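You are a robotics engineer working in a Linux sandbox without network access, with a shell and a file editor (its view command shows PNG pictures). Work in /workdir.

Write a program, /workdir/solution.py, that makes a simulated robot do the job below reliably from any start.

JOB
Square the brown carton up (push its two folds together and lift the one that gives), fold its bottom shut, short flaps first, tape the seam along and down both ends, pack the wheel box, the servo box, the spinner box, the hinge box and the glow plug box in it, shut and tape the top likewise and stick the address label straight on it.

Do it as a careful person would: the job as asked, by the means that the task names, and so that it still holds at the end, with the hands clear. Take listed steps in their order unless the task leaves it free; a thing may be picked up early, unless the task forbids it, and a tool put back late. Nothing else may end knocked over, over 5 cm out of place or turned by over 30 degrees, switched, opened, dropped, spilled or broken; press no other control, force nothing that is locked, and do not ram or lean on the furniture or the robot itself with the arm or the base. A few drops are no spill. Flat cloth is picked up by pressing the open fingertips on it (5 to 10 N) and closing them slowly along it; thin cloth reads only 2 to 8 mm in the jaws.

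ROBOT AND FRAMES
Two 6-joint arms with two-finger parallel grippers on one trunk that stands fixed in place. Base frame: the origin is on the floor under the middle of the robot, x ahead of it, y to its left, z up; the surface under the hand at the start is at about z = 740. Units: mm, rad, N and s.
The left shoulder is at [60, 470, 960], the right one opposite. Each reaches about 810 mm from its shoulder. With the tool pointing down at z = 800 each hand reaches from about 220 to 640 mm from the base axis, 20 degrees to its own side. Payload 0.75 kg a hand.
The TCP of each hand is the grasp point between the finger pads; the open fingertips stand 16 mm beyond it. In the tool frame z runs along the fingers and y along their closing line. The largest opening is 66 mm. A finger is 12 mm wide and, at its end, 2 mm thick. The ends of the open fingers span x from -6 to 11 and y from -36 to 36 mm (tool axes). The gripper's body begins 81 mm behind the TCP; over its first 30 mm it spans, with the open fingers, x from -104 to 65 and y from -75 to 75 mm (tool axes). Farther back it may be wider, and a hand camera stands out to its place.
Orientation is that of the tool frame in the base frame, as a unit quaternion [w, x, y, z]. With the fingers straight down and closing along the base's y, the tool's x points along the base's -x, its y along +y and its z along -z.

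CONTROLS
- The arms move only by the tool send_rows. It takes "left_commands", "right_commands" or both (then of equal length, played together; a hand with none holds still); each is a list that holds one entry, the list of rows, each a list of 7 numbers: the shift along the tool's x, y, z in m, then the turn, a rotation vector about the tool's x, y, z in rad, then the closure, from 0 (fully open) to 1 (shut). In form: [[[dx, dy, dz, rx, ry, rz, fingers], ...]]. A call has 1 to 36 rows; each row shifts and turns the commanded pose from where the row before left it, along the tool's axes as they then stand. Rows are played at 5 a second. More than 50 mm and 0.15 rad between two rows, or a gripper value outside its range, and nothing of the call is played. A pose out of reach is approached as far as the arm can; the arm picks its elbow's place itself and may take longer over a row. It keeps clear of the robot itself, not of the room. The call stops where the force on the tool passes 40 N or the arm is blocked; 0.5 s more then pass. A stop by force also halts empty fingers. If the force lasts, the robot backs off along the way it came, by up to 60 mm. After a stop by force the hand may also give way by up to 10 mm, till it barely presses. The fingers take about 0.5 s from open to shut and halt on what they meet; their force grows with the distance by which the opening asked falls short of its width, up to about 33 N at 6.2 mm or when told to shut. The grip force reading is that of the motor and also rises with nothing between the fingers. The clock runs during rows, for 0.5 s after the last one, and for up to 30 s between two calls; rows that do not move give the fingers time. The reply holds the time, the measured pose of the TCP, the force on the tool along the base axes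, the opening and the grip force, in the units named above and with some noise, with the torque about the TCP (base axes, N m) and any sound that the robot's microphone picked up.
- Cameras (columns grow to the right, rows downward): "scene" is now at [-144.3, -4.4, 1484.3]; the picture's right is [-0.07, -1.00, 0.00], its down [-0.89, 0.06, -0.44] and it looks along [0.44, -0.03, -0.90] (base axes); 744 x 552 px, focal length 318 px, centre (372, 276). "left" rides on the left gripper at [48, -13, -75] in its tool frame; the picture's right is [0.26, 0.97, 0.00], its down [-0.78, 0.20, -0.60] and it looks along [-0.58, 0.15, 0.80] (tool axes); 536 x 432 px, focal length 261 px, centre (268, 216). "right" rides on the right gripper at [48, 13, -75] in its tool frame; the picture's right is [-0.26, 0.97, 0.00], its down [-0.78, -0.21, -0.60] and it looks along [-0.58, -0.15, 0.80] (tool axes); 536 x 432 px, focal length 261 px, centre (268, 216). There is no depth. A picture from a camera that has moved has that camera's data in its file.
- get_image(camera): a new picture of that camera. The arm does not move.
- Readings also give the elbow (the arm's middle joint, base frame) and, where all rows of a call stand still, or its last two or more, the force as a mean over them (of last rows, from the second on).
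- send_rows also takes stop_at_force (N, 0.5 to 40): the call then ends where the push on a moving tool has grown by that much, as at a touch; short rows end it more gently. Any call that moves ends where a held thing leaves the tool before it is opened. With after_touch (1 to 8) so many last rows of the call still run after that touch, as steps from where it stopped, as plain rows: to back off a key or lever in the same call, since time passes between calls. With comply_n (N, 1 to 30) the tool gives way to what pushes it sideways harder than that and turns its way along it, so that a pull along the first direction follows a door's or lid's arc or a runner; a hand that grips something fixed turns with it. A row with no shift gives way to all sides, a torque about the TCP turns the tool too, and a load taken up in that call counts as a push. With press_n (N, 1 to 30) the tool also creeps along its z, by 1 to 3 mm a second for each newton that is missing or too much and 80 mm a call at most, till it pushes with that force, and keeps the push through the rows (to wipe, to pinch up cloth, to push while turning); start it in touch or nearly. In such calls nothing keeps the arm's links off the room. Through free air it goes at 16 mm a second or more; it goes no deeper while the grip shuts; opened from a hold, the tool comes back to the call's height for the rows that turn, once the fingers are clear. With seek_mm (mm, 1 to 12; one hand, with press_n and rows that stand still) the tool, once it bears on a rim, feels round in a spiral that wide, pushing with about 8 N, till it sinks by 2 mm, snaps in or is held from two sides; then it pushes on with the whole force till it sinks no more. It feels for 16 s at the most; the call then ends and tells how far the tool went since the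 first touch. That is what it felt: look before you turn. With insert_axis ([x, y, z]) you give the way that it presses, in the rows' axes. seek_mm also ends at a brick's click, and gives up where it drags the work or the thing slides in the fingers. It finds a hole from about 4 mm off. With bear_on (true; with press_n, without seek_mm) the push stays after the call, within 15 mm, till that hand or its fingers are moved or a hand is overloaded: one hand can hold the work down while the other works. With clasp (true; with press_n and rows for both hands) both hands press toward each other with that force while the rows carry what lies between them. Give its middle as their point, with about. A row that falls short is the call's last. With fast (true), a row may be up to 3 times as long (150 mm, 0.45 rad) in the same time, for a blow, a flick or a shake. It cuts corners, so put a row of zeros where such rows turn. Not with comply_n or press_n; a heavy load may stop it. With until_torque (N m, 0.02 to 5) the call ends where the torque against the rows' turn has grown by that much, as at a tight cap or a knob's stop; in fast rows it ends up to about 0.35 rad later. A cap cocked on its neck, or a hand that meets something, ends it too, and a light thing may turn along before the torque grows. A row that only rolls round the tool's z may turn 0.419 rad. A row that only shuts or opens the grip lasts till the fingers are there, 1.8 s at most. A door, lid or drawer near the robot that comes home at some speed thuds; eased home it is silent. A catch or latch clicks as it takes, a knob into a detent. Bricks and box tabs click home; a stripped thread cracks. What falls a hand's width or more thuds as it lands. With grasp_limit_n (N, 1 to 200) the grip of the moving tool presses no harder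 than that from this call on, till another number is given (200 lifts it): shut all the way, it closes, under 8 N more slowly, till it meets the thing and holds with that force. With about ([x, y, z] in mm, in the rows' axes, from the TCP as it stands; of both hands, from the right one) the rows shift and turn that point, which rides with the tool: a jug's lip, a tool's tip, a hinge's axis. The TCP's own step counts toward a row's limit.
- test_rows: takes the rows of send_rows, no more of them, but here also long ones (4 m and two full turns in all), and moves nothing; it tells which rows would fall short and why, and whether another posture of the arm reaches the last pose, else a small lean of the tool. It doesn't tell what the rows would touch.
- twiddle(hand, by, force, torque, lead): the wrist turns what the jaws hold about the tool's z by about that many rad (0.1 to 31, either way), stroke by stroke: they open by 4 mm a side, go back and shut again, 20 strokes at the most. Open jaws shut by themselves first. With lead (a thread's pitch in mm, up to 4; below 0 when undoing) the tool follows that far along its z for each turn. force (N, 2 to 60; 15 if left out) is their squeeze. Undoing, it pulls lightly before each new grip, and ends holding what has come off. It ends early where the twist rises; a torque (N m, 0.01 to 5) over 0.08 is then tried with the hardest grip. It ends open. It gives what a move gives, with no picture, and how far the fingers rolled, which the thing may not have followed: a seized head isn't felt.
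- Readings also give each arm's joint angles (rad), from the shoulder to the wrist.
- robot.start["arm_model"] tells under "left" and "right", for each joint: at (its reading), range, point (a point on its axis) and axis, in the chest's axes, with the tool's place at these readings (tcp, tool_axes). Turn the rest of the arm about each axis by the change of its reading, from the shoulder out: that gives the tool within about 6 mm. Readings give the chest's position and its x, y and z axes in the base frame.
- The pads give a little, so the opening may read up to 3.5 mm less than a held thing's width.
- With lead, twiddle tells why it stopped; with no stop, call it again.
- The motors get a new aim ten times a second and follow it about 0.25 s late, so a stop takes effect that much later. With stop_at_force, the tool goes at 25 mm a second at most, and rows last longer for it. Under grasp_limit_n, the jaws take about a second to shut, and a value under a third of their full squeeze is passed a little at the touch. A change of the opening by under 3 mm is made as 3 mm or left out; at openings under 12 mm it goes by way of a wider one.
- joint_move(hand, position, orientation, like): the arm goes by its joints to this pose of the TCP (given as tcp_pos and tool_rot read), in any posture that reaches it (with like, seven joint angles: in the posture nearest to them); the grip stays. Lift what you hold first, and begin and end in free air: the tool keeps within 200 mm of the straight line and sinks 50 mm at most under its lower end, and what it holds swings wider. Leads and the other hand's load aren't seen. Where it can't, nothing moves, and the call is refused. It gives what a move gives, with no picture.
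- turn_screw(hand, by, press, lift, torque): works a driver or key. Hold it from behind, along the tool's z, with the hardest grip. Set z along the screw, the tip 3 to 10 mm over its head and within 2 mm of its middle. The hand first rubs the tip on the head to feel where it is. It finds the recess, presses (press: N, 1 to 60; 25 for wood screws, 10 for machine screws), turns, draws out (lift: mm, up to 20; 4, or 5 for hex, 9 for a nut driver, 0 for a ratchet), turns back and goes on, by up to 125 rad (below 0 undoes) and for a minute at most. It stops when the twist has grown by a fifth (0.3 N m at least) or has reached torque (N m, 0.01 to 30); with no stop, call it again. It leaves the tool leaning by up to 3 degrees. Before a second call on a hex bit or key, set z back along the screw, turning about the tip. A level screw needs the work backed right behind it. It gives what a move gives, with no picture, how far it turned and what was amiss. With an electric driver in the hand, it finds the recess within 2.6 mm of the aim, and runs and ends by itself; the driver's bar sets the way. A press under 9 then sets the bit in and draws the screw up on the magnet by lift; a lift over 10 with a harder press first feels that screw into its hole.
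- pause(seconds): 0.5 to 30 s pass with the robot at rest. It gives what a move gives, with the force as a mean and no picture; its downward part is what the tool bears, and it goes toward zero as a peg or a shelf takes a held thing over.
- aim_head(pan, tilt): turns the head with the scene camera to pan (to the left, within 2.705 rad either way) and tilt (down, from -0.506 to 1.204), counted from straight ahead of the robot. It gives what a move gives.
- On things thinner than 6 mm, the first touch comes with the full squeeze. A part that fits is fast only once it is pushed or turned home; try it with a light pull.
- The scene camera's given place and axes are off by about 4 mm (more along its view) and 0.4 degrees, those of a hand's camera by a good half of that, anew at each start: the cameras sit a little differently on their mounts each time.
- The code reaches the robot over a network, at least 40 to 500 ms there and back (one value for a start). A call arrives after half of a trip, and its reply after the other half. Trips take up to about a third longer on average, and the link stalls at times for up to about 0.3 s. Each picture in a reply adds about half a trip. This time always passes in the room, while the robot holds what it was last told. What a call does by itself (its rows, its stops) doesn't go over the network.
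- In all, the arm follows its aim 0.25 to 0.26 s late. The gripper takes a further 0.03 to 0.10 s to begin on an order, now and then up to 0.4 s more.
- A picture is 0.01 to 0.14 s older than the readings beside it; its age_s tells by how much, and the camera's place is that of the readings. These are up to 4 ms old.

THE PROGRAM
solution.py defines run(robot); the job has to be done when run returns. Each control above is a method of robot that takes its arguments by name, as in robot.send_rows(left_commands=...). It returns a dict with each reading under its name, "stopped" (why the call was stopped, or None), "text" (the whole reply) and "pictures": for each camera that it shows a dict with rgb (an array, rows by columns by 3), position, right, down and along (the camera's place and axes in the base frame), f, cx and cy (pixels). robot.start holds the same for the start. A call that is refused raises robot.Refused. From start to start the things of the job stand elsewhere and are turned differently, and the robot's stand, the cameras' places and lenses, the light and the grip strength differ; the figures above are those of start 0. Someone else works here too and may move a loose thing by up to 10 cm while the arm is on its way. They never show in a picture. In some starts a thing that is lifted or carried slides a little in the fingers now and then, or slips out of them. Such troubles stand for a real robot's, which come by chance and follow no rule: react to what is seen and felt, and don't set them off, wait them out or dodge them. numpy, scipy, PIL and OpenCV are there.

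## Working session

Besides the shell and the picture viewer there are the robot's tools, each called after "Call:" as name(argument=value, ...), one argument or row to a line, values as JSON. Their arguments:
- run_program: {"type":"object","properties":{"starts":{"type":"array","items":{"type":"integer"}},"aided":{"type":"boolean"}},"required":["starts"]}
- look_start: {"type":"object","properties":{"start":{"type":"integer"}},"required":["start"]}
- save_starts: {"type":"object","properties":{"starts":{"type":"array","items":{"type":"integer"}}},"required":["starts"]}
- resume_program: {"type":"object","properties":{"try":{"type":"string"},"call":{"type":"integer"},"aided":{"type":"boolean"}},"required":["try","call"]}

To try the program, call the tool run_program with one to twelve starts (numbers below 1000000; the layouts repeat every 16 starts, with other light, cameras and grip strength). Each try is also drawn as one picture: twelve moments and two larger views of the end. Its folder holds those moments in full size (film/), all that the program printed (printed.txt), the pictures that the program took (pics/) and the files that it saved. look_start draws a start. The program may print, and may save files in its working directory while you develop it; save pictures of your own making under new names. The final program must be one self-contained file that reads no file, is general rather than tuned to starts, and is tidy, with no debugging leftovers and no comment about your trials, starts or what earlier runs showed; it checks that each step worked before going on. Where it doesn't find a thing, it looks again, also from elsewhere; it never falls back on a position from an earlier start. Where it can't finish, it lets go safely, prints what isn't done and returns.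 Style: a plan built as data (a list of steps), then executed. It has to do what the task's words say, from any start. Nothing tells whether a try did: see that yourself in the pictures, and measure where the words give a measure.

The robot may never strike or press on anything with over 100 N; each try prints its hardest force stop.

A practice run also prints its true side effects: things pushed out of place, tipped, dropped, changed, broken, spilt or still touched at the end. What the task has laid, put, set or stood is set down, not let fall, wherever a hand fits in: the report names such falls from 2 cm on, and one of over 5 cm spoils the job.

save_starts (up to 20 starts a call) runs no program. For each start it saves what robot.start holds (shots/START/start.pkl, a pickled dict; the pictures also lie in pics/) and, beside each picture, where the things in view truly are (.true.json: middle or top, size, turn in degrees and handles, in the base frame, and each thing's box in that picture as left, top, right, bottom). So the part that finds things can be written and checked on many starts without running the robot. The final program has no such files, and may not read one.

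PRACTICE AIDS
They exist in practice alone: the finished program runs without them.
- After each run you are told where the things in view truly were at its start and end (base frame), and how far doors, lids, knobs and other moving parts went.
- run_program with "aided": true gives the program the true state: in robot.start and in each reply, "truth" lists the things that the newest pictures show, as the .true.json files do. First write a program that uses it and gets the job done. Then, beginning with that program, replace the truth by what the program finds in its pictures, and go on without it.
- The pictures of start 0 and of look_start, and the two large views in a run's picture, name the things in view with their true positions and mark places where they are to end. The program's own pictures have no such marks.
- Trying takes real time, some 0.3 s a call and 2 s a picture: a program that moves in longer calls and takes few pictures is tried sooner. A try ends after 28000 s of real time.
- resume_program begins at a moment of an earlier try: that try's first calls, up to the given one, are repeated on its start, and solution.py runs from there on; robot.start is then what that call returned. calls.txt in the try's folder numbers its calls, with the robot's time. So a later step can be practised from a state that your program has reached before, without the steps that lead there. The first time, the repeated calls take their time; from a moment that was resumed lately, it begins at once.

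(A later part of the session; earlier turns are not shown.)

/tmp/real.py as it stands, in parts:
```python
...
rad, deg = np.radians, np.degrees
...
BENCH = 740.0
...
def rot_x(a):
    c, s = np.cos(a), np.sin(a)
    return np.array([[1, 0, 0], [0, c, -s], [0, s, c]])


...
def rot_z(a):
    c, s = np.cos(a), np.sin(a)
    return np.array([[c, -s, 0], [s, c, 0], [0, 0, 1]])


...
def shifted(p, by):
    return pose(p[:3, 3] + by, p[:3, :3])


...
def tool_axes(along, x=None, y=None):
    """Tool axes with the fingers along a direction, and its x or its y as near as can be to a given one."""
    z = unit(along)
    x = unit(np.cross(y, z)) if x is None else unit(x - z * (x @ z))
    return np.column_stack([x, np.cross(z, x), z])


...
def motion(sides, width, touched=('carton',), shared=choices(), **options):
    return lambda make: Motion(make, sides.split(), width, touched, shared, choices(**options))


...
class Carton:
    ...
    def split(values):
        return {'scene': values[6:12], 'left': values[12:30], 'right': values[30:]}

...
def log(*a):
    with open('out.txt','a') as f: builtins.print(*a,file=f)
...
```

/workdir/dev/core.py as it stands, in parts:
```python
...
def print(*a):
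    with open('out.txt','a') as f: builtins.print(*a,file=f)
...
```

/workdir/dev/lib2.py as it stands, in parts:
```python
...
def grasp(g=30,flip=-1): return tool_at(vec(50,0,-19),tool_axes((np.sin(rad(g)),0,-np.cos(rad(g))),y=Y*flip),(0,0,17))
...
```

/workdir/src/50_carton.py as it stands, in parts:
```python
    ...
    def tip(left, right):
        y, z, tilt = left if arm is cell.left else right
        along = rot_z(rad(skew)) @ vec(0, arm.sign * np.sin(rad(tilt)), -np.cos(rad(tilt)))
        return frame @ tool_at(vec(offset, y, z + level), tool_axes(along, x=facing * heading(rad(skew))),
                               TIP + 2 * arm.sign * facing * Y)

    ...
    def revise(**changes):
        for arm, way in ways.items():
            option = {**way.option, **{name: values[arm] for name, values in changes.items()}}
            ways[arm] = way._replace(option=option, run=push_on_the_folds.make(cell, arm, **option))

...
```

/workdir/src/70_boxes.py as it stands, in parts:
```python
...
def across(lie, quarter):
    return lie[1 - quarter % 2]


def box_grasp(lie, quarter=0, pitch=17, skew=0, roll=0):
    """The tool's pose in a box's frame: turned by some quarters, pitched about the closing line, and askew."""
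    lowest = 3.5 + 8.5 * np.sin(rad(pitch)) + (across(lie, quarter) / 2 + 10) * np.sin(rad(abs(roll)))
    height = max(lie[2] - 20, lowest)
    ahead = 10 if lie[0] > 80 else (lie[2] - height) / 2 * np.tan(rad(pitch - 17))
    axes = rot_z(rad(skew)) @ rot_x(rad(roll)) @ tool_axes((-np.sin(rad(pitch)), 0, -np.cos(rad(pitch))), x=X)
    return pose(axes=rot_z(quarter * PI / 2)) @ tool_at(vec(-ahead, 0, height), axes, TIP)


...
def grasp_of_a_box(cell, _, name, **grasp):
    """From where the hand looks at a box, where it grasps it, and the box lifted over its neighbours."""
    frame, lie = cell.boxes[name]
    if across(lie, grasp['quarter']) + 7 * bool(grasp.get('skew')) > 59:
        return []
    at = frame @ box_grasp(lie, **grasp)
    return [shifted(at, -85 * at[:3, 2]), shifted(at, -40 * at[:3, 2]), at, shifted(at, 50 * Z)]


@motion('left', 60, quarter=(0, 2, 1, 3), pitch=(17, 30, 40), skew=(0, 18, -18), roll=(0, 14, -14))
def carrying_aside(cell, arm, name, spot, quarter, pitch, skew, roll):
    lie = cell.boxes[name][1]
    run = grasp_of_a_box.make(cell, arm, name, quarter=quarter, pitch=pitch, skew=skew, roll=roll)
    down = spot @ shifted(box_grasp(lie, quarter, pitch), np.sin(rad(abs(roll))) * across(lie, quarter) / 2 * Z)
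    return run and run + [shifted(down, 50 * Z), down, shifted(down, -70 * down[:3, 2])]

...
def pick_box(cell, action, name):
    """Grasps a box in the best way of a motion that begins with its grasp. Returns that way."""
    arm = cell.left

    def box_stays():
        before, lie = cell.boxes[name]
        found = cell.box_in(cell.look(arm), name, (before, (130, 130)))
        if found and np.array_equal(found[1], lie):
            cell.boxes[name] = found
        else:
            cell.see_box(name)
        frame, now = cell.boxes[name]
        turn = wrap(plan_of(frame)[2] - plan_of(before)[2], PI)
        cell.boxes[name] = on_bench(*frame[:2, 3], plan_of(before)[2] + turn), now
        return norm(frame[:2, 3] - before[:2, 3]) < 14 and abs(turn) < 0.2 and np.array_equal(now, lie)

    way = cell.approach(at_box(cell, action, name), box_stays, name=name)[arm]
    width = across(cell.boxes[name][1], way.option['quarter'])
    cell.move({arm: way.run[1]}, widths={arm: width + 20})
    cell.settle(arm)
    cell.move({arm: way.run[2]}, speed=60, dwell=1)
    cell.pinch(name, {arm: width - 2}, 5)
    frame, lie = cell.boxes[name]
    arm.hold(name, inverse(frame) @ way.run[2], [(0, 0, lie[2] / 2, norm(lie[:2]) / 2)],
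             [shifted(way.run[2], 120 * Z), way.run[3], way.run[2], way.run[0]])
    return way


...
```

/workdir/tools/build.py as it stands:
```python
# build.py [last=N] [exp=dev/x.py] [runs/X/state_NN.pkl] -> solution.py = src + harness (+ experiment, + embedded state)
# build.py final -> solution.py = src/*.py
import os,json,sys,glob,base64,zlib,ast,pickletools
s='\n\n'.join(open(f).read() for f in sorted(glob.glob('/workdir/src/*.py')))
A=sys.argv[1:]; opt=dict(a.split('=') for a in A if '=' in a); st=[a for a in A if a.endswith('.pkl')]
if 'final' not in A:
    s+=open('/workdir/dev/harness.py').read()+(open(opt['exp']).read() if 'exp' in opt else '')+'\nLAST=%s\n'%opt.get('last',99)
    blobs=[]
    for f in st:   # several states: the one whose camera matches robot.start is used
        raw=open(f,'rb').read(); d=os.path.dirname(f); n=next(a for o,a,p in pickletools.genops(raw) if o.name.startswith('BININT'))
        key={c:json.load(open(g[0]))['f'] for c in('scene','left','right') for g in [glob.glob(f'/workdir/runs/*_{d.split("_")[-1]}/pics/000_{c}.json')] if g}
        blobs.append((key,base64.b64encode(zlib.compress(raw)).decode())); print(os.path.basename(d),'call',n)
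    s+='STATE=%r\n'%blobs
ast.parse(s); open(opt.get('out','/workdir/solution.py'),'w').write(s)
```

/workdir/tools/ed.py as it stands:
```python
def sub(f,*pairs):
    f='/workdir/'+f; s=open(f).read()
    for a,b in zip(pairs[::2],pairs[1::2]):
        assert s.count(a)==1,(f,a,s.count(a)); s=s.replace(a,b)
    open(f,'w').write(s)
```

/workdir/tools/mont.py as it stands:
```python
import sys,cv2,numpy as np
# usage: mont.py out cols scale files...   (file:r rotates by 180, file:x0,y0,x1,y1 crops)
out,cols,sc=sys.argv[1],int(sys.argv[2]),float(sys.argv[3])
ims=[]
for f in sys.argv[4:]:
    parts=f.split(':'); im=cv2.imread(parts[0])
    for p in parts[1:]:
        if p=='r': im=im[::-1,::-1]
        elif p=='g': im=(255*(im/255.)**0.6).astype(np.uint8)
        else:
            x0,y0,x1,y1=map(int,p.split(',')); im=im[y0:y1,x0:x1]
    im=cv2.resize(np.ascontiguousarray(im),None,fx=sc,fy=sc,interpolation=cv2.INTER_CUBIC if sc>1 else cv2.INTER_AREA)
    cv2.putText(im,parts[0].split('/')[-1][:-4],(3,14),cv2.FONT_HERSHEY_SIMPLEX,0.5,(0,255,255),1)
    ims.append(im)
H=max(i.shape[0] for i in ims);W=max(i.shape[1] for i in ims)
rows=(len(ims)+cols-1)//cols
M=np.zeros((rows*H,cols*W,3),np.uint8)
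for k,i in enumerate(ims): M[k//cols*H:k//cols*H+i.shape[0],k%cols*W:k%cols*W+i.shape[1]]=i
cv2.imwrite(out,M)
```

Call:
resume_program(
  try="088_start49",
  call=271,
  aided=true,
)

```text
start 49: the program ran to its end; ended at 668 s after 59 calls; force stops 0; side effects: sc gun is still touched; picture: runs/091_start49/film.png
truly, at the start (base frame, mm): wheel box middle [320.0, 283.0, 753.0], turned -15.0 degrees; brown carton inside top [345.0, -56.0, 818.0], turned -84.0 degrees; servo box middle [311.0, 160.0, 755.0], turned -8.0 degrees; spinner box middle [396.0, 377.0, 760.0], turned -131.0 degrees; hinge box middle [572.0, 258.0, 750.0], turned -97.0 degrees; glow plug box middle [588.0, 356.0, 751.0], turned 1.0 degrees; address label middle [580.0, -358.0, 815.0], turned -95.0 degrees; brown carton left bottom flap middle [301.0, -25.0, 748.0], turned to 0.0 degrees (shut 90.0, open 0.0); brown carton front bottom flap middle [301.0, -61.0, 742.0], turned to 0.0 degrees (shut 90.0, open 0.0); brown carton left wall middle [386.0, -16.0, 748.0], turned to 2.0 degrees (shut 90.0, open 0.0); brown carton back bottom flap middle [318.0, -210.0, 751.0], turned to 0.0 degrees (shut 90.0, open 0.0); brown carton back wall middle [406.0, -200.0, 751.0], turned to 178.0 degrees (shut 90.0, open 0.0); brown carton left top flap middle [470.0, -7.0, 748.0], turned to 0.0 degrees (shut 90.0, open 0.0); brown carton front top flap middle [478.0, -41.0, 742.0], turned to 0.0 degrees (shut 90.0, open 0.0); brown carton back top flap middle [494.0, -190.0, 751.0], turned to 0.0 degrees (shut 90.0, open 0.0); carton leaflet middle [627.0, -65.0, 885.0], turned -90.0 degrees
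truly, at the end (base frame, mm): spinner box middle [389.0, -55.0, 763.0], turned 53.0 degrees; hinge box middle [397.0, -156.0, 757.0], turned -128.0 degrees; glow plug box middle [445.0, -99.0, 758.0], turned 53.0 degrees; address label middle [580.0, -358.0, 815.0], turned -95.0 degrees; blue tape gun middle [542.0, -216.0, 1082.0], turned 103.0 degrees; carton leaflet middle [627.0, -65.0, 885.0], turned -90.0 degrees; brown carton back top flap middle [353.0, -127.0, 843.0], turned to 90.2 degrees (shut 90.0, open 0.0); brown carton front top flap middle [394.0, -62.0, 843.0], turned to 90.3 degrees (shut 90.0, open 0.0); brown carton left top flap middle [315.0, -50.0, 838.0], turned to 91.3 degrees (shut 90.0, open 0.0); label feeder middle [606.0, -360.0, 777.0], turned -95.0 degrees; brown carton back wall middle [330.0, -158.0, 792.0], turned to 92.4 degrees (shut 90.0, open 0.0)
truly, parts that move: brown carton left bottom flap turns from 90 (shut) to 0 (open) degrees: 0 at the start, 0 to 158.2 on the way, 89.7 at the end; brown carton front bottom flap turns from 90 (shut) to 0 (open) degrees: 0 at the start, 0 to 90.5 on the way, 90 at the end; brown carton left wall turns from 90 (shut) to 0 (open) degrees: 2 at the start, 2 to 135 on the way, 87.6 at the end; brown carton back bottom flap turns from 90 (shut) to 0 (open) degrees: 0 at the start, -1.4 to 90.4 on the way, 90 at the end; brown carton back wall turns from 90 (shut) to 0 (open) degrees: 178 at the start, 45 to 178 on the way, 92.4 at the end; brown carton left top flap turns from 90 (shut) to 0 (open) degrees: 0 at the start, -0.4 to 149 on the way, 91.3 at the end; brown carton front top flap turns from 90 (shut) to 0 (open) degrees: 0 at the start, -43.9 to 90.4 on the way, 90.3 at the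 end; brown carton back top flap turns from 90 (shut) to 0 (open) degrees: 0 at the start, -43.6 to 90.4 on the way, 90.2 at the end
```

```bash
cd /workdir; for d in runs/089_* runs/090_* runs/091_*; do echo $d; grep -v 'way\|look\|TEXT' $d/out.txt | sed 's/  */ /g; s/\[ /[/g; s/\.\]/]/g; s/\. / /g; s/\.0//g' | cut -c1-150; done
```

```text
runs/089_start57
 goal [90 -4 52] read [83 -5 65] lean 32 w 21.7 rip true [80 -1 64] lean 33 ends [[111, -2, 0]] p36
 goal [108 -4 54] read [101 -5 65] lean 37 w 21.7 rip true [99 0 64] lean 37 ends [[111, -2, 0]] p37
 goal [130 -5 64] read [136 1 56] lean 43 w 21.7 true [135 5 54] lean 44 ends [[111, -2, 0]] p38
 goal [144 -7 76] read [149 -2 65] lean 58 w 21.7 true [147 0 63] lean 59 ends [[111, -2, 0]] p39
 goal [139 -8 70] read [144 -3 59] lean 66 w 21.7 true [141 -0 56] lean 66 ends [[111, -2, 0]] p40
 goal [134 -13 66] read [136 -8 53] lean 67 w 21.7 true [134 -5 51] lean 67 ends [[111, -2, 0]] p41
 goal [128 -13 66] read [131 -7 51] lean 67 w 21.7 true [128 -5 49] lean 67 ends [[111, -2, 0]] p42
 goal [120 -13 66] read [126 -7 52] lean 66 w 21.7 true [124 -5 49] lean 66 ends [[111, -2, 0]] p43
 goal [116 -13 66] read [126 -8 51] lean 66 w 21.7 true [124 -4 48] lean 66 ends [[110, -2, 0]] p44
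 goal [112 -13 66] read [125 -7 50] lean 66 w 21.7 true [124 -4 44] lean 64 ends [[110, -2, 0]] p45
 goal [108 -13 66] read [123 -8 49] lean 65 w 21.8 true [125 -5 41] lean 63 ends [[110, -2, 0]] p46
 goal [104 -13 66] read [121 -7 49] lean 65 w 22 true [124 -4 38] lean 62 ends [[109, -1, 0]] p47
 goal [100 -13 66] read [117 -8 49] lean 65 w 22.4 true [125 -2 34] lean 60 ends [[109, -1, 0]] p48
 goal [96 -13 66] read [115 -8 48] lean 65 w 22.6 rip true [124 -0 30] lean 59 ends [[109, -1, 0]] p49
 goal [93 -13 54] read [112 -9 38] lean 65 w 23 true [124 -0 18] lean 58 ends [[109, -1, 0]] p50
 goal [91 -13 42] read [110 -9 27] lean 64 w 23.2 rip true [125 1 5] lean 57 ends [[109, -1, 0]] p51
 goal [88 -13 31] read [107 -8 16] lean 64 w 23.6 true [125 6 -9] lean 55 ends [[109, -1, 0]] p52
 goal [86 -13 19] read [105 -8 5] lean 64 w 23.8 true [125 6 -22] lean 55 ends [[109, -1, 0]] p53
 goal [112 -11 19] read [115 -6 8] lean 54 w 23.9 true [141 10 -14] lean 44 ends [[109, -1, 0]] p54
 goal [122 -9 19] read [125 -4 10] lean 39 w 23.5 true [152 8 -4] lean 30 ends [[109, -1, 0]] p55
 goal [135 -8 19] read [139 -2 11] lean 31 w 22.9 true [159 6 2] lean 25 ends [[109, -1, 0]] p56
 goal [165 -8 19] read [170 -3 12] lean 31 w 22.7 true [188 2 4] lean 25 ends [[109, -1, 0]] p57
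 goal [190 -7 35] read [195 -2 27] lean 19 w 22.2 true [204 -3 22] lean 16 ends [[109, -1, 0]] p58
 carton bottom up [373 -97] az 142 corner 88 [81 90 86 98] sup 0.88
 tape [223 218 0 0 215 214 215 215 217 215 218 208 200 202 201]
 gun (array([0.5, -2.3, -1.8]), array([0 , 1.3, 0 ]))
runs/090_start62
 goal [90 -4 52] read [85 -7 70] lean 31 w 21.8 rip true [87 -7 64] lean 31 ends [[111, -4, 0]] p38
 goal [108 -4 54] read [103 -6 70] lean 35 w 21.8 rip true [105 -8 63] lean 35 ends [[111, -4, 0]] p39
 goal [130 -5 64] read [136 -1 63] lean 42 w 21.8 true [138 -2 55] lean 42 ends [[110, -3, 0]] p40
 goal [144 -7 76] read [148 -2 72] lean 58 w 21.6 true [148 -3 64] lean 57 ends [[110, -3, 0]] p41
 goal [139 -8 70] read [141 -2 63] lean 66 w 21.6 true [139 -3 56] lean 65 ends [[110, -3, 0]] p42
 goal [134 -14 62] read [136 -8 57] lean 66 w 21.6 true [135 -8 48] lean 65 ends [[110, -3, 0]] p43
 goal [128 -14 62] read [130 -10 54] lean 66 w 21.6 true [129 -12 45] lean 65 ends [[110, -3, 0]] p44
 goal [120 -14 62] read [126 -10 52] lean 65 w 21.8 true [126 -11 42] lean 64 ends [[110, -3, 0]] p45
 goal [116 -14 62] read [125 -10 53] lean 65 w 21.8 true [126 -11 41] lean 63 ends [[110, -3, 0]] p46
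 goal [112 -14 62] read [123 -11 51] lean 65 w 22.1 true [125 -12 37] lean 62 ends [[110, -3, 0]] p47
 goal [108 -14 62] read [119 -11 52] lean 65 w 22.4 true [126 -8 33] lean 60 ends [[110, -3, 0]] p48
 goal [106 -14 50] read [117 -13 45] lean 65 w 22.7 true [126 -9 24] lean 59 ends [[110, -3, 0]] p49
 goal [103 -14 38] read [114 -13 33] lean 64 w 23 true [127 -4 8] lean 57 ends [[110, -3, 0]] p50
 goal [101 -14 27] read [111 -13 21] lean 64 w 23.2 true [125 -3 -6] lean 57 ends [[110, -3, 0]] p51
 goal [98 -14 15] read [110 -14 9] lean 64 w 23.5 true [125 -3 -19] lean 56 ends [[110, -3, 0]] p52
 goal [112 -12 15] read [115 -6 8] lean 53 w 23.5 true [137 4 -17] lean 45 ends [[110, -3, 0]] p53
 goal [122 -10 15] read [127 -8 12] lean 38 w 23.5 true [156 2 -8] lean 29 ends [[110, -3, 0]] p54
 goal [135 -9 15] read [141 -8 14] lean 30 w 23.5 true [169 3 -2] lean 22 ends [[110, -3, 0]] p55
 goal [165 -9 15] read [170 -6 17] lean 30 w 23.5 snap true [197 3 2] lean 22 ends [[110, -3, 0]] p56
 goal [190 -8 31] read [194 -5 30] lean 19 w 22.4 true [211 -6 20] lean 14 ends [[110, -3, 0]] p57
 TROUBLE the right arm cannot reach [596 -175 1202]
Traceback (most recent call last):
 File "solution.py", line 2405, in run
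 try: experiment(*begin(Spy(robot)))
 ~~~~~~~~~~^^^^^^^^^^^^^^^^^^^^
 File "solution.py", line 2434, in experiment
 VERB[0]=0; ON[0]=1; tape_seam(cell); is_taped(cell); holds_gun(cell)
 ~~~~~~~~~^^^^^^
 File "solution.py", line 1855, in tape_seam
 roll(RETURNING, 150)
 ~~~~^^^^^^^^^^^^^^^^
 File "solution.py", line 1821, in roll
 cell.move({right: [shifted(gun, -sag) @ right.grasp for gun in guns]}, speed)
 ~~~~~~~~~^^^^^^^^^^^^^^^^^^^^^^^^^^^^^^^^^^^^^^^^^^^^^^^^^^^^^^^^^^^^^^^^^^^^
 File "solution.py", line 2424, in _m
 if at(r[-1])[0]<85 or at(r[-1])[2]>100: return _mv(self,routes,speed,widths,dwell)
 ~~~^^^^^^^^^^^^^^^^^^^^^^^^^^^^^^^^
 File "solution.py", line 464, in move
 raise Mishap(f'the {arm.side} arm cannot reach {routes[arm][-1][:3, 3].round()}')
sol.Mishap: the right arm cannot reach [596 -175 1202]

runs/091_start49
 goal [90 -4 52] read [85 -8 63] lean 31 w 22.3 rip true [79 -1 64] lean 33 ends [[113, -0, 0]] p74
 goal [108 -4 54] read [107 -5 63] lean 36 w 22.3 rip true [97 2 64] lean 39 ends [[113, -0, 0]] p75
 goal [130 -5 64] read [139 -0 54] lean 43 w 22 true [139 2 50] lean 42 ends [[113, -0, 0]] p76
 goal [144 -7 76] read [151 -2 64] lean 58 w 22 true [152 0 59] lean 57 ends [[113, -0, 0]] p77
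 goal [139 -8 70] read [146 -3 56] lean 66 w 22 true [146 -2 52] lean 65 ends [[113, -1, 0]] p78
 goal [134 -13 69] read [141 -7 55] lean 66 w 22 true [141 -4 51] lean 65 ends [[113, -1, 0]] p79
 goal [128 -13 69] read [135 -6 52] lean 66 w 22 true [135 -5 49] lean 66 ends [[113, -1, 0]] p80
 goal [120 -13 69] read [128 -8 54] lean 66 w 22 true [127 -6 52] lean 66 ends [[113, -1, 0]] p81
 goal [116 -13 69] read [127 -8 54] lean 66 w 22 true [126 -6 52] lean 65 ends [[113, -1, 0]] p82
 goal [112 -13 69] read [126 -9 56] lean 66 w 22 rip true [128 -7 50] lean 64 ends [[113, -1, 0]] p83
 goal [102 -13 22] read [116 -8 5] lean 58 w 23 true [128 -3 -13] lean 52 ends [[113, -1, 0]] p84
 goal [112 -11 22] read [118 -5 9] lean 54 w 23 true [132 -1 -8] lean 47 ends [[113, -1, 0]] p85
 goal [122 -9 22] read [130 -4 12] lean 39 w 23 true [146 -1 -1] lean 33 ends [[113, -1, 0]] p86
 goal [135 -8 22] read [143 -4 14] lean 31 w 23 true [162 -1 1] lean 24 ends [[113, -1, 0]] p87
 goal [165 -8 22] read [173 -3 15] lean 30 w 23 true [194 -0 3] lean 24 ends [[113, -1, 0]] p88
 goal [190 -7 38] read [196 -2 30] lean 19 w 23 snap true [215 -4 22] lean 13 ends [[113, -1, 0]] p89
 carton upright [377 -93] az 144 corner 90 [83 91 85 92] sup 0.99
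 tape [217 216 217 218 215 215 217 215 216 216 217 190 165 122 111]
 gun (array([1.3, -4.6, -10.5]), array([-0., 4., -0]))
```

```bash
cd /workdir
for s in 52 54 60; do echo "--- $s"; M=1 W=150 tools/brief 88 $s 16 16 | grep -v TEXT| sed 's/ r\[.*//' | head -12 | grep -v TROUBLE; done; python3 tools/mont.py v/a.png 3 0.8 $(for s in 52 54 60; do M=1 L=1 tools/brief 88 $s 16 16 | grep -o 'v[0-9]*l' | head -1 | sed "s|.*|runs/088_start$s/&.png:r|"; done)
```

```text
--- 52
== 16 pack the hinge box (call 212, 466s, cpu 36)
 way carrying_aside l {quarter: 0, pitch: 17, skew: 0, roll: -14, spot: array([538., 219., 1]), name: hinge box} cost 3.8 slack 0.27 q5 0.82 q3 1.05 {
 m 213 469s l[615 279 849] e[1.2 0.8 -6.7] 0.8 F[2 -1 2] w56.0 g0
 m 215 471s l[626 264 807] e[0.8 1 -6] 0.9 F[-9 4 2] w60.0 g0
 m 216 472s l[626 264 807] e[2.2 -0.8 -6.9] 0.3 F[12 -3 -2] w60.0 g0
 m 217 473s l[626 264 807] e[1.9 -0.9 0.4] 0.5 F[11 -3 -3] w60.0 g0
 m 218 474s l[635 253 770] e[0.6 -0.9 1.1] 0.6 F[-10 2 2] w60.0 g0
 m 219 476s l[635 253 770] e[3.7 -2.6 5.6] 1.2 F[-1 0 5] w0.0 g26
 m 222 484s l[615 279 849] e[-1 -1 -2] 0.2 F[10 -3 -2] w56.0 g0
 m 223 488s l[367 28 962] e[1.3 -0.3 -1.7] 0.4 F[-8 10 -3] w66.0 g0
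 CHECK FAILED pack the hinge box
--- 54
== 16 pack the hinge box (call 221, 456s, cpu 26)
 way carrying_aside l {quarter: 0, pitch: 40, skew: 18, roll: -14, spot: array([543., 233., 2]), name: hinge box} cost 13.2 slack 0.07 q5 0.65 q3 0.78
 m 222 459s l[626 167 834] e[-1 0 -0.8] 0.2 F[1 -1 2] w56.0 g0
 m 224 461s l[641 141 800] e[-1.6 -0.5 -2.3] 0.4 F[-9 4 3] w60.2 g0
 m 225 462s l[641 141 800] e[0.2 -0.9 -1.2] 0.2 F[3 -1 -4] w60.2 g0
 m 226 463s l[641 141 800] e[0.6 -0.7 -0.5] 0.3 F[2 -1 -4] w60.2 g0
 m 227 464s l[657 119 770] e[1.6 0.9 1.8] 0.1 F[-11 6 2] w60.2 g0
 m 228 466s l[657 119 770] e[1.7 -1.7 4.7] 0.6 F[0 1 2] w0.0 g22
 m 231 473s l[626 167 834] e[0.4 -1.8 -4.6] 0.4 F[9 -4 -4] w56.0 g0
 m 232 477s l[370 32 962] e[0.2 -0.8 -1.8] 0.4 F[-7 10 -3] w65.9 g0
 m 235 484s l[330 420 1080] e[0.1 -0.8 1.8] 0.8 F[6 -1 2] w65.9 g0
--- 60
== 16 pack the hinge box (call 200, 486s, cpu 24)
 way carrying_aside l {quarter: 1, pitch: 30, skew: 0, roll: -14, spot: array([585., 352., 1]), name: hinge box} cost 8.0 slack 0.22 q5 0.37 q3 1.00 {
 m 201 489s l[650 284 844] e[-3 0.5 -6.9] 0.7 F[2 0 3] w56.1 g0
 m 203 491s l[674 277 806] e[-3.7 -1 -9] 0.9 F[-10 4 2] w66.0 g0
 m 204 493s l[674 277 806] e[1.3 -0.1 -4.7] 0.3 F[-2 1 -3] w66.0 g0
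 m 205 494s l[674 277 806] e[2.1 -0.4 0.5] 0.4 F[9 -3 -4] w66.0 g0
 m 206 496s l[695 272 773] e[2.4 -0.2 2.9] 0.4 F[-12 3 3] w66.0 g0
 m 207 498s l[695 272 773] e[2.9 -0 2.6] 0.3 F[-7 2 1] w0.0 g26
 m 210 506s l[650 284 844] e[0.4 -1 -3.3] 0.2 F[10 -2 -3] w56.1 g0
 m 211 511s l[408 67 962] e[1.2 -1.9 -2.3] 0.4 F[-8 8 -3] w66.0 g0
 CHECK FAILED pack the hinge box
```

View /workdir/v/a.png

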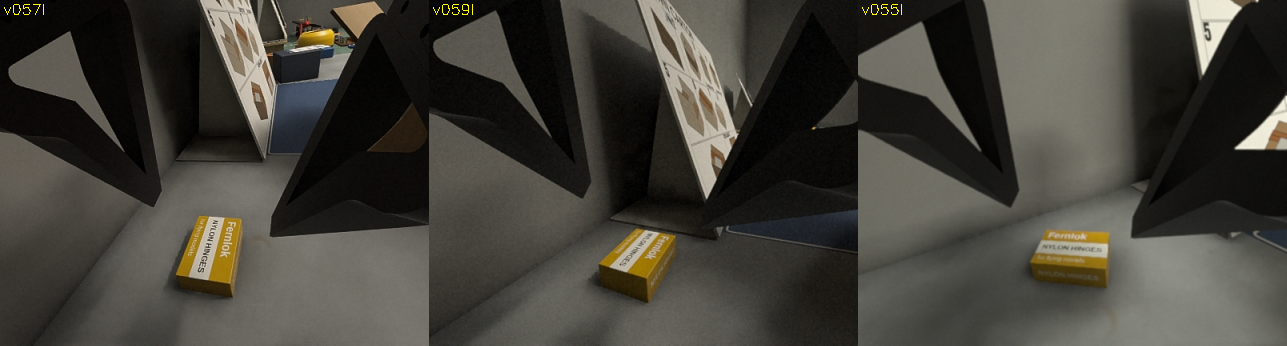

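```bash
cd /workdir && sed -n '1,/^def is_squared/p' src/50_carton.py | sed -n '1,125p'; for s in 56 58; do echo "--- $s"; M=1 W=170 tools/brief 88 $s 3 3 | grep -v 'TEXT\|CHECK' | sed 's/ g[0-9]*//g; s/ w0.0//g' | cut -c1-150 | head -$((s==56?17:12)); done
```

```text
# ---------------------------------------------------------------- squaring the carton up

TIP = vec(2.5, 0, 17)  # the middle of the shut fingertips in the tool frame
PUSH = 30  # the force reading in N at which the folds are pressed together hard enough

# The angle at the left fold, how far the tips press in (inf: by the whole push), the share of the sideways shift, speed.
OPENING = [(2, -8, 0, 40), (2, -8, 0, 40), (2, np.inf, 0, 25), (2, np.inf, 0, 25), (17, np.inf, 0, 40),
           (17, np.inf, 0, 40), (25, 9, 0, 80), (35, 5, 0.15, 80), (45, 3, 0.35, 80), (60, 2, 0.7, 80), (75, 2, 1, 80), (90, 2, 1, 80)]
# Card springs back, so it is then bent on past square by raising the left fold about the bottom right one.
OVERBENDING = [0, 10, 20, 30, 40, 46]


def opening_keys(carton):
    start = deg(carton.corner)
    return OPENING if start < 8 else [(start, -8, 0, 40), (start, 6, 0, 30)] + [k for k in OPENING if k[0] > start + 5]


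@motion(BOTH, 0, shared=choices(offset=(0, -18, 18, -34, 34)), facing=(1, -1), skew=(0, -15, 15))
def push_on_the_folds(cell, arm, offset, skew, facing, level=0, deepest=12):
    """The shut hands feel for the bench beside the folds, push the folds together, raise the right one and bend the
    carton on. The level corrects a hand's height; deepest is how far the tips press in."""
    carton = cell.carton
    frame = carton.base @ pose((0, (WIDTH * np.cos(carton.corner) - LENGTH) / 2, 0))
    shift = np.clip(apply(frame, LENGTH / 2 * Y)[1] - max(-85, cell.mat[1, 3] - 70), -50, 110)

    def tip(left, right):
        y, z, tilt = left if arm is cell.left else right
        along = rot_z(rad(skew)) @ vec(0, arm.sign * np.sin(rad(tilt)), -np.cos(rad(tilt)))
        return frame @ tool_at(vec(offset, y, z + level), tool_axes(along, x=facing * heading(rad(skew))),
                               TIP + 2 * arm.sign * facing * Y)

    def opened(angle, press, share):
        press = min(press, deepest)
        fold = vec(-share * shift - WIDTH * np.cos(rad(angle)), CARD + WIDTH * np.sin(rad(angle)))
        push = press * unit(vec(LENGTH - share * shift, CARD) - fold) + (0, 2 * (angle < 20))
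        return tip((LENGTH - share * shift - press, np.interp(angle, (17, 30, 45), (1.5, 5, 9)),
                    np.interp(angle, (60, 90), (31, 43))), (*(fold + push), np.interp(angle, (45, 90), (40, 55))))

    def bent(angle, out=0, up=0):
        return tip((LENGTH * np.cos(rad(angle)) + 1.5 + out - shift, LENGTH * np.sin(rad(angle)) + 17.5 + up,
                    np.interp(angle, (0, 20), (45, 60))), (-1.5 - out - shift, WIDTH + 4.5 + 0.6 * up, 60))

    side, rise = -WIDTH * np.cos(carton.corner) - 12, WIDTH * np.sin(carton.corner)
    heights = ((60, 60), (-4, -4), (7, 16)) if carton.corner < rad(8) else [(z, z + rise) for z in (60, 7, 7)]
    run = [tip((LENGTH + 12, left, 31), (side, right, 40)) for left, right in heights]
    run += [opened(*key[:3]) for key in opening_keys(carton)]
    run += [bent(angle) for angle in OVERBENDING + OVERBENDING[-2:0:-1]]
    return run + [bent(2, 3, -4), bent(0, 20, 6), bent(0, 50, 46)]


def square_up(cell):
    def revise(**changes):
        for arm, way in ways.items():
            option = {**way.option, **{name: values[arm] for name, values in changes.items()}}
            ways[arm] = way._replace(option=option, run=push_on_the_folds.make(cell, arm, **option))

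    ways, first = cell.approach(push_on_the_folds), 2
    speeds = [0, 60, 60] + [key[3] for key in opening_keys(cell.carton)] + [50, 50, 50, 70, 70, 70]
    cell.move(legs(ways, 1, 2), speed=60, dwell=2)
    if cell.carton.corner < rad(8):
        tips = {arm: apply(arm.at, TIP + 2 * arm.sign * way.option['facing'] * Y) for arm, way in ways.items()}
        revise(level={arm: np.clip(tip[2] - BENCH - 2.2, -6, 8) for arm, tip in tips.items()})
        deepest, missing = 0, 12
        while missing > 3 and deepest < 20:
            deepest += missing / 3
            revise(deepest=dict.fromkeys(ways, deepest))
            cell.move(legs(ways, first, 6), speed=speeds[first:6], dwell=1)
            first, missing = 5, PUSH + 3 * cell.attempt - max(norm(arm.force) for arm in ways)
    cell.move(legs(ways, first, len(speeds)), speed=speeds[first:])
    middle = np.mean([apply(way.run[-2], TIP) for way in ways.values()], 0)
    middle -= ways[cell.left].option['offset'] * cell.carton.base[:3, 0]
    cell.carton = Carton('lying', (*middle[:2], cell.carton.plan[2]), rad(86))
    cell.wait(16)
    cell.move(legs(ways, len(speeds)), speed=85)


def is_squared(cell):
--- 56
== 3 square the carton up (call 61, 106s, cpu 29)
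 way push_on_the_folds l {facing: 1, skew: 0, offset: -18} cost 4.5 slack 0.32 q5 0.37 q3 2.07 {}
 way push_on_the_folds r {facing: 1, skew: -15, offset: -18} cost 4.4 slack 0.61 q5 0.48 q3 2.02 {}
 m 62 115s r[539 -283 948] e[1.9 0.8 0.6] 0.4 F[1 0 0]
 m 64 122s l[328 252 816] e[2.8 -0.7 0.1] 0.8 F[1 0 2] r[377 -155 814] e[0.4 -2 -0.6] 0.5 F[0 1 2]
 m 66 124s l[328 252 752] e[2.1 1 0.8] 1.1 F[-9 8 12] r[377 -155 750] e[1 0.8 2] 0.2 F[-5 -5 7]
 TROUBLE a move was cut short: stopped in row 8 (left hand): the force on the tool passed its limit at 45 N (the readings are from after the stop); th
 m 67 126s l[330 236 752] e[4.1 10.7 3.4] 1.0 F[1 0 2] r[375 -139 761] e[3.9 -6.7 -0.8] 0.5 F[0 0 -1]
 m 70 132s l[328 252 816] e[4 -0.6 0.9] 0.6 F[1 0 -5] r[377 -155 814] e[0.9 0.7 -1.2] 0.1 F[3 3 -3]
 carton lying [376 54] az 7 corner 2 [-0 -0 -0 0] sup 1.00
 way push_on_the_folds l {facing: 1, skew: 0, offset: -18} cost 2.6 slack 0.33 q5 0.39 q3 2.07 {}
 way push_on_the_folds r {facing: 1, skew: -15, offset: -18} cost 2.6 slack 0.61 q5 0.47 q3 2.02 {}
 m 72 134s l[332 255 816] e[1.9 -1.1 1.4] 0.5 F[-6 2 2] r[377 -152 814] e[-0.4 -0.4 -1.8] 0.4 F[0 0 -2]
 m 74 137s l[332 255 752] e[1.7 -0.2 1.3] 0.5 F[-6 2 5] r[377 -152 750] e[1.2 0.7 2.3] 0.6 F[-7 -8 10]
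 m 75 139s l[334 239 752] e[2.1 7.7 0.6] 0.7 F[-14 24 23] r[375 -136 761] e[4.3 -5.9 -1.7] 0.9 F[-3 -12 4]
 TROUBLE a move was cut short: stopped in row 13 (left hand): the force on the tool passed its limit at 54 N (the readings are from after the stop); t
 m 76 142s l[353 75 921] e[-15.4 165.4 -168.3] 29.7 F[4 -6 0] r[370 -106 901] e[11.5 -27.1 -73.6] 20.4 F[-1 -3 2]
--- 58
== 3 square the carton up (call 69, 95s, cpu 17)
 way push_on_the_folds l {facing: -1, skew: 0, offset: -34} cost 4.1 slack 0.29 q5 0.67 q3 1.19 {}
 way push_on_the_folds r {facing: 1, skew: -15, offset: -34} cost 9.8 slack 0.27 q5 0.75 q3 1.84 {label: -3}
 m 70 106s l[478 87 816] e[0.5 -0 -0.6] 0.5 F[-4 4 2] r[492 -323 814] e[-0.1 -0 -0.2] 0.6 F[1 0 3]
 m 72 108s l[478 87 752] e[-0.7 1.1 1] 0.5 F[-9 6 6] r[492 -323 750] e[1.1 -0.2 2.8] 0.5 F[-12 -1 12]
 m 73 110s l[479 71 752] e[3.9 7.5 0.8] 0.8 F[-8 11 7] r[492 -307 762] e[3.4 -4.6 -2] 0.7 F[-4 -5 3]
 m 74 111s l[479 66 752] e[6.9 11 0.9] 1.0 F[-11 15 8] r[491 -302 762] e[5.1 -10.7 -2.4] 1.5 F[-5 -9 3]
 m 75 112s l[479 63 752] e[8.4 13.4 0.8] 1.0 F[-11 19 10] r[491 -299 761] e[6.6 -14.5 -2.5] 1.7 F[-4 -12 3]
 m 76 113s l[479 61 752] e[9.3 15 0.8] 1.2 F[-12 20 12] r[491 -297 761] e[7.6 -16.9 -2.7] 2.1 F[-3 -14 4]
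 m 77 114s l[479 59 752] e[9.5 16.2 0.7] 1.3 F[-12 20 11] r[491 -295 761] e[7.8 -18.1 -2.7] 2.2 F[-4 -15 6]
 m 78 115s l[479 58 752] e[10.6 17.2 0.7] 1.5 F[-12 22 11] r[491 -294 761] e[8.7 -19.6 -2.7] 2.3 F[-4 -16 4]
 TROUBLE a move was cut short: stopped in row 17 (left hand): the force on the tool passed its limit at 40 N (the readings are from after the stop); t
```

```bash
cd /workdir && cat > tools/sq <<'EOF'
#!/usr/bin/env python3
import sys,glob,re
for run in sys.argv[1:]:
  for d in sorted(glob.glob(f'/workdir/runs/{int(run):03d}_start*')):
    t=open(d+'/out.txt').read()
    if '== 3 ' not in t: continue
    t=t.split('== 3 ')[1].split('== 4 ')[0]
    for part in t.split('CHECK FAILED'):
        M=[[list(map(float,re.findall(r'-?\d+\.?\d*',h))) for h in re.split(r' r\[',l.split('l[')[1])] for l in part.split('\n') if l.startswith('    m') and ' l[' in l and ' r[' in l]
        k=[i for i,m in enumerate(M) if m[0][2]<760 and m[1][2]<775]
        if not k or 'push_on' not in part: continue
        f=lambda m,j:'e%4.0f%5.1f F%4d%4d'%(m[j][4],m[j][5],m[j][8],m[j][9])
        a,b,c=M[k[0]],M[k[min(1,len(k)-1)]],M[k[-1]]; n=M[k[-1]+1] if len(M)>k[-1]+1 else c
        print(d[-2:],'x%d y%4d'%tuple(a[0][:2]),'|',f(a,0)[5:],'| dz%2d'%(b[0][2]-a[0][2]),f(b,0),'|',len(k)-1,f(c,0),'| R',f(c,1),'|',f(n,0),'STOP' if 'TROUBLE' in part else '',(re.findall(r'corner (\d+)',part) or [''])[-1])
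EOF
chmod +x tools/sq; tools/sq 74 88
```

```text
32 x300 y -22 |   1.3 F   7   5 | dz 0 e   5  0.8 F  20  10 | 2 e   7  0.6 F  24  12 | R e -10 -1.9 F -18   0 | e  10 -8.1 F  18  -5  93
33 x373 y  78 |   1.0 F   4   4 | dz 0 e   3  0.8 F  17  11 | 2 e   6  0.9 F  22  14 | R e -10 -1.6 F -14   6 | e   2 -5.3 F   4  -3  88
35 x452 y 168 |   1.0 F   4   6 | dz 0 e   5  0.9 F  10   7 | 6 e  17  0.7 F  24  15 | R e -19 -1.3 F -23   8 | e   3 -6.2 F   4  -2  87
36 x432 y 150 |   1.4 F   6   9 | dz 0 e   7  0.6 F  15  10 | 4 e  14  0.7 F  21  14 | R e -16 -1.5 F -18   8 | e   3 -5.7 F   9   1  86
38 x357 y -14 |   4.5 F   4   2 | dz 3 e   2  3.0 F  15   6 | 3 e   5  2.9 F  23  10 | R e -15 -0.8 F -12   0 | e  58-152.9 F   2   0 STOP 2
38 x351 y  66 |   0.6 F   3   4 | dz 0 e   3  0.6 F  15  10 | 4 e   7  0.5 F  25  15 | R e -17 -1.0 F -13   0 | e   2 -2.2 F   9   1  88
39 x399 y 167 |   1.7 F   4   4 | dz 1 e   6 -1.8 F  13   7 | 3 e  13 -1.8 F  23  13 | R e -14 -0.4 F -21  10 | e   2 -6.2 F   2  -4  82
40 x331 y 249 |   0.9 F   2   5 | dz 0 e   6  0.9 F  17  15 | 2 e   8  0.9 F  21  16 | R e  -7 -1.5 F -17   8 | e   3 -3.0 F   4  -5  87
42 x479 y  88 |   0.9 F   5   5 | dz 0 e   6  0.8 F  10   6 | 6 e  15  0.8 F  22  12 | R e -18 -1.2 F -16   8 | e   2 -4.0 F   7   1  87
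43 x404 y 117 |   1.0 F   5   6 | dz 0 e   6  0.7 F  14  10 | 3 e  11  0.6 F  22  14 | R e -12 -1.2 F -17   8 | e   3 -5.3 F   4  -4  86
44 x482 y 130 |  -0.5 F   5   4 | dz-1 e   5  0.4 F   9   6 | 7 e  20  0.4 F  23  12 | R e -20 -1.3 F -21   9 | e   3 -3.3 F   8   3  85
46 x415 y 236 |   0.1 F   1   4 | dz-1 e   4 -1.1 F   9   7 | 5 e  12 -1.2 F  21  12 | R e -20 -3.1 F -17   6 | e   2 -4.1 F   2  -4  86
47 x478 y 219 |   0.6 F   3   7 | dz 0 e   8  0.9 F  11  11 | 6 e  20  0.9 F  21  13 | R e -19 -1.9 F -22  10 | e   4 -3.7 F   5  -1  86
48 x300 y -19 |   1.6 F   4   4 | dz 1 e   5  0.7 F  19  10 | 3 e   7  0.8 F  27  14 | R e -12 -1.1 F -19   0 | e  12 -4.7 F  22  -2  81
49 x374 y  78 |   1.0 F   3   4 | dz 0 e   5  0.9 F  18  11 | 2 e   8  0.8 F  21  14 | R e -10 -1.9 F -13   8 | e   4 -5.4 F   4  -4  88
51 x448 y 168 |   0.6 F   5   6 | dz 0 e   6  0.9 F  12   8 | 6 e  19  1.0 F  23  13 | R e -19 -1.6 F -22   9 | e   3 -8.2 F   4  -4  87
52 x433 y 148 |   0.6 F   3   6 | dz 0 e   6  0.8 F  12   8 | 4 e  14  0.6 F  24  13 | R e -16 -1.5 F -19   9 | e   3 -7.2 F   7  -1  88
53 x312 y  22 |   0.2 F   4   3 | dz-1 e   4  0.8 F  21  12 | 3 e   6  0.8 F  25  16 | R e -12 -0.2 F -17   0 | e   4 -5.6 F   6  -5  88
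54 x354 y -12 |   1.6 F   5   3 | dz 0 e   4 -0.8 F  14   6 | 4 e   7 -0.9 F  22  10 | R e -15 -0.3 F -13  -1 | e   5 -4.4 F  15   1  93
56 x328 y 252 |   0.8 F   8  12 | dz 0 e  11  3.4 F   0   2 | 1 e  11  3.4 F   0   2 | R e  -7 -0.8 F   0  -1 | e  -1  0.9 F   0  -5 STOP 2
56 x332 y 255 |   1.3 F   2   5 | dz 0 e   8  0.6 F  24  23 | 1 e   8  0.6 F  24  23 | R e  -6 -1.7 F -12   4 | e 165-168.3 F  -6   0 STOP 2
56 x336 y 255 |   1.3 F   1   7 | dz 0 e   9  1.1 F   1   0 | 1 e   9  1.1 F   1   0 | R e  -5 -1.1 F   1  -1 | e   2  0.1 F  -1  -5 STOP 2
57 x372 y 174 |  -0.3 F   2   3 | dz-1 e   5  0.0 F  12   9 | 4 e  12 -0.2 F  24  15 | R e -12 -1.8 F -22  12 | e   0 -3.8 F   1  -5  87
58 x478 y  87 |   1.0 F   6   6 | dz 0 e   8  0.8 F  11   7 | 6 e  17  0.7 F  22  11 | R e -20 -2.7 F -16   4 | e  97-168.0 F  -8   3 STOP 3
60 x479 y 129 |  -0.3 F   1   2 | dz-1 e   8 -0.3 F   9   6 | 7 e  22 -0.5 F  22  12 | R e -19 -0.9 F -19   8 | e   5 -5.4 F   7  -1  85
62 x415 y 236 |   0.8 F   2   3 | dz 0 e   5  0.4 F  10   6 | 5 e  13  0.0 F  20  15 | R e -20 -3.6 F -17   5 | e   2 -2.0 F   0  -3  2
62 x407 y 121 |   1.1 F   6   7 | dz 0 e   5  0.8 F  14  11 | 4 e  11  0.9 F  25  16 | R e -20 -3.6 F -15   0 | e   4 -3.9 F   9   2  88
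63 x459 y 219 |   0.4 F   4   7 | dz-1 e   8  1.1 F  11   7 | 5 e  20  1.0 F  22  13 | R e -17 -1.6 F -22  11 | e   3 -4.2 F   2  -5  84
```

```bash
cd /workdir && cat > /tmp/e.py <<'EOF'
exec(open('/workdir/tools/ed.py').read())
sub('src/50_carton.py','''           (17, np.inf, 0, 40), (25, 9, 0, 80), (35, 5, 0.15, 80), (45, 3, 0.35, 80), (60, 2, 0.7, 80), (75, 2, 1, 80), (90, 2, 1, 80)]''',
'''           (17, np.inf, 0, 40), (25, 9, 0, 80), (35, 5, 0, 80), (45, 3, 0, 80), (60, 2, 0.4, 80), (75, 2, 0.9, 80),
           (90, 2, 1, 80)]''',
'''(17, 30, 45), (1.5, 5, 9))''','''(17, 30, 45), (3.2, 6, 11))''',
'''((60, 60), (-4, -4), (7, 16))''','''((60, 60), (-10, -10), (9, 16))''',
'''        revise(level={arm: np.clip(tip[2] - BENCH - 2.2, -6, 8) for arm, tip in tips.items()})
''','''        log('   touch', [round(tip[2] - BENCH, 1) for tip in tips.values()])
        revise(level={arm: np.clip(tip[2] - BENCH - 2.2, -9, 8) for arm, tip in tips.items()})
''')
sub('src/70_boxes.py','''def box_grasp(lie, quarter=0, pitch=17, skew=0, roll=0):
    """The tool's pose in a box's frame: turned by some quarters, pitched about the closing line, and askew."""
    lowest = 3.5 + 8.5 * np.sin(rad(pitch)) + (across(lie, quarter) / 2 + 10) * np.sin(rad(abs(roll)))
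    height = max(lie[2] - 20, lowest)
    ahead = 10 if lie[0] > 80 else (lie[2] - height) / 2 * np.tan(rad(pitch - 17))
    axes = rot_z(rad(skew)) @ rot_x(rad(roll)) @ tool_axes((-np.sin(rad(pitch)), 0, -np.cos(rad(pitch))), x=X)
''','''def greatest_roll(lie, quarter):
    """How far the hand may lean along its closing line, with the higher finger still well down beside the box."""
    return min(rad(14), (lie[2] - 14) / (across(lie, quarter) + 10))


def box_grasp(lie, quarter=0, pitch=17, skew=0, side=0):
    """The tool's pose in a box's frame: turned by some quarters, pitched about the closing line, askew, and rolled
    to one side."""
    roll = side * greatest_roll(lie, quarter)
    height = max(lie[2] - 20, 2.5 + 8.5 * np.sin(rad(pitch)) + (across(lie, quarter) / 2 + 10) * abs(roll))
    ahead = 10 if lie[0] > 80 else (lie[2] - height) / 2 * np.tan(rad(pitch - 17))
    axes = rot_z(rad(skew)) @ rot_x(roll) @ tool_axes((-np.sin(rad(pitch)), 0, -np.cos(rad(pitch))), x=X)
''','''    if across(lie, grasp['quarter']) + 7 * bool(grasp.get('skew')) > 59:
''','''    if across(lie, grasp['quarter']) + 0.45 * abs(grasp.get('skew', 0)) > 59:
''','''@motion('left', 60, quarter=(0, 2, 1, 3), pitch=(17, 30, 40), skew=(0, 18, -18), roll=(0, 14, -14))
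def carrying_aside(cell, arm, name, spot, quarter, pitch, skew, roll):
    lie = cell.boxes[name][1]
    run = grasp_of_a_box.make(cell, arm, name, quarter=quarter, pitch=pitch, skew=skew, roll=roll)
    down = spot @ shifted(box_grasp(lie, quarter, pitch), np.sin(rad(abs(roll))) * across(lie, quarter) / 2 * Z)
''','''@motion('left', 60, quarter=(0, 2, 1, 3), pitch=(17, 30, 40, 48), skew=(0, 16, -16, 28, -28), side=(0, 1, -1))
def carrying_aside(cell, arm, name, spot, quarter, pitch, skew, side):
    lie = cell.boxes[name][1]
    run = grasp_of_a_box.make(cell, arm, name, quarter=quarter, pitch=pitch, skew=skew, side=side)
    down = spot @ shifted(box_grasp(lie, quarter, pitch), abs(side) * 2 * Z)
''','''widths={arm: width + 20})''','''widths={arm: width + 20 + abs(way.option.get('skew', 0)) / 4})''')
EOF
python3 /tmp/e.py; cd tools; STEPS=2,18 LIM=6 python3 dry.py 4 6 10 12 > /tmp/a.txt & STEPS=2,5 LIM=7 python3 dry.py 0 1 3 5 7 8 9 14 15 > /tmp/b.txt; wait; cat /tmp/a.txt /tmp/b.txt | grep -v 'joint_move\|deepest\|work_with_the_gun\|touch' | grep '####\|carrying\|TROUBLE\|push_on\|why\|cpu' | sed 's/  */ /g; s/, name: .*} cost/} cost/' | cut -c1-170
```

```text
##### 4 mat (465, -135) gun [ 471. -616. 0.1]
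3 way push_on_the_folds l {facing: 1, skew: 0, offset: -18} cost 6.1 slack 0.41 q5 0.62 q3 1.45 {}
 sim 454s cpu 24s
##### 6 mat (465, -185) gun [ 447. -647. -0.2]
2 way push_on_the_folds l {facing: 1, skew: -15, offset: -18} cost 8.1 slack 0.39 q5 0.38 q3 1.43 {}
2 way carrying_aside l {quarter: 0, pitch: 17, skew: -16, side: 1, spot: ([538., 233., -2.])} cost 7.2 slack 0.18 q5 0.92 q3 0.85 {}
3 way push_on_the_folds l {facing: 1, skew: -15, offset: -18} cost 7.9 slack 0.39 q5 0.38 q3 1.43 {}
16 way carrying_aside l {quarter: 0, pitch: 48, skew: 28, side: 0, spot: ([494., 211., 2.])} cost 14.3 slack 0.08 q5 0.57 q3 0.90 {}
 sim 424s cpu 14s
##### 10 mat (515, -135) gun [ 473. -575. -0.]
2 way push_on_the_folds l {facing: -1, skew: 0, offset: -34} cost 6.2 slack 0.30 q5 0.66 q3 1.20 {}
2 way push_on_the_folds r {facing: 1, skew: -15, offset: -34} cost 12.0 slack 0.51 q5 0.73 q3 1.83 {label: -2}
3 way push_on_the_folds l {facing: 1, skew: 0, offset: -34} cost 6.1 slack 0.31 q5 0.65 q3 1.22 {}
3 way push_on_the_folds r {facing: 1, skew: -15, offset: -34} cost 12.0 slack 0.51 q5 0.73 q3 1.83 {label: -2}
 sim 405s cpu 12s
##### 12 mat (515, -85) gun [ 466. -527. 0.]
3 way push_on_the_folds l {facing: -1, skew: 0, offset: 0} cost 6.1 slack 0.28 q5 0.74 q3 1.16 {}
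16 way carrying_aside l {quarter: 3, pitch: 30, skew: 0, side: 0, spot: ([588., 377., -2.])} cost 11.1 slack 0.11 q5 0.33 q3 0.82 {}
 sim 413s cpu 13s
##### 0 mat (365, -185) gun [ 312. -686. 0.2]
2 way push_on_the_folds l {facing: 1, skew: -15, offset: 0} cost 7.5 slack 0.41 q5 0.54 q3 1.47 {}
3 way push_on_the_folds l {facing: 1, skew: -15, offset: 0} cost 7.4 slack 0.41 q5 0.54 q3 1.47 {}
 sim 116s cpu 7s
##### 1 mat (415, -85) gun [ 375. -579. 0.2]
3 way push_on_the_folds l {facing: 1, skew: 0, offset: 0} cost 7.3 slack 0.50 q5 0.41 q3 1.65 {}
 sim 86s cpu 5s
##### 3 mat (465, -35) gun [ 412. -493. 0.1]
 sim 82s cpu 4s
##### 5 mat (415, -135) gun [ 351. -636. 0.1]
2 way push_on_the_folds l {facing: 1, skew: -15, offset: -34} cost 7.3 slack 0.48 q5 0.50 q3 1.61 {}
3 way push_on_the_folds l {facing: -1, skew: -15, offset: -34} cost 7.8 slack 0.47 q5 0.51 q3 1.60 {}
 sim 94s cpu 5s
##### 7 mat (415, -35) gun [ 362. -493. 0.1]
 sim 70s cpu 5s
##### 8 mat (415, -35) gun [ 413. -532. 0.1]
 sim 111s cpu 17s
##### 9 mat (415, -35) gun [ 384. -546. 0.2]
 sim 83s cpu 5s
##### 14 mat (515, -35) gun [ 468. -486. 0.1]
 sim 71s cpu 4s
##### 15 mat (465, 15) gun [ 412. -443. 0.1]
 sim 82s cpu 4s
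```

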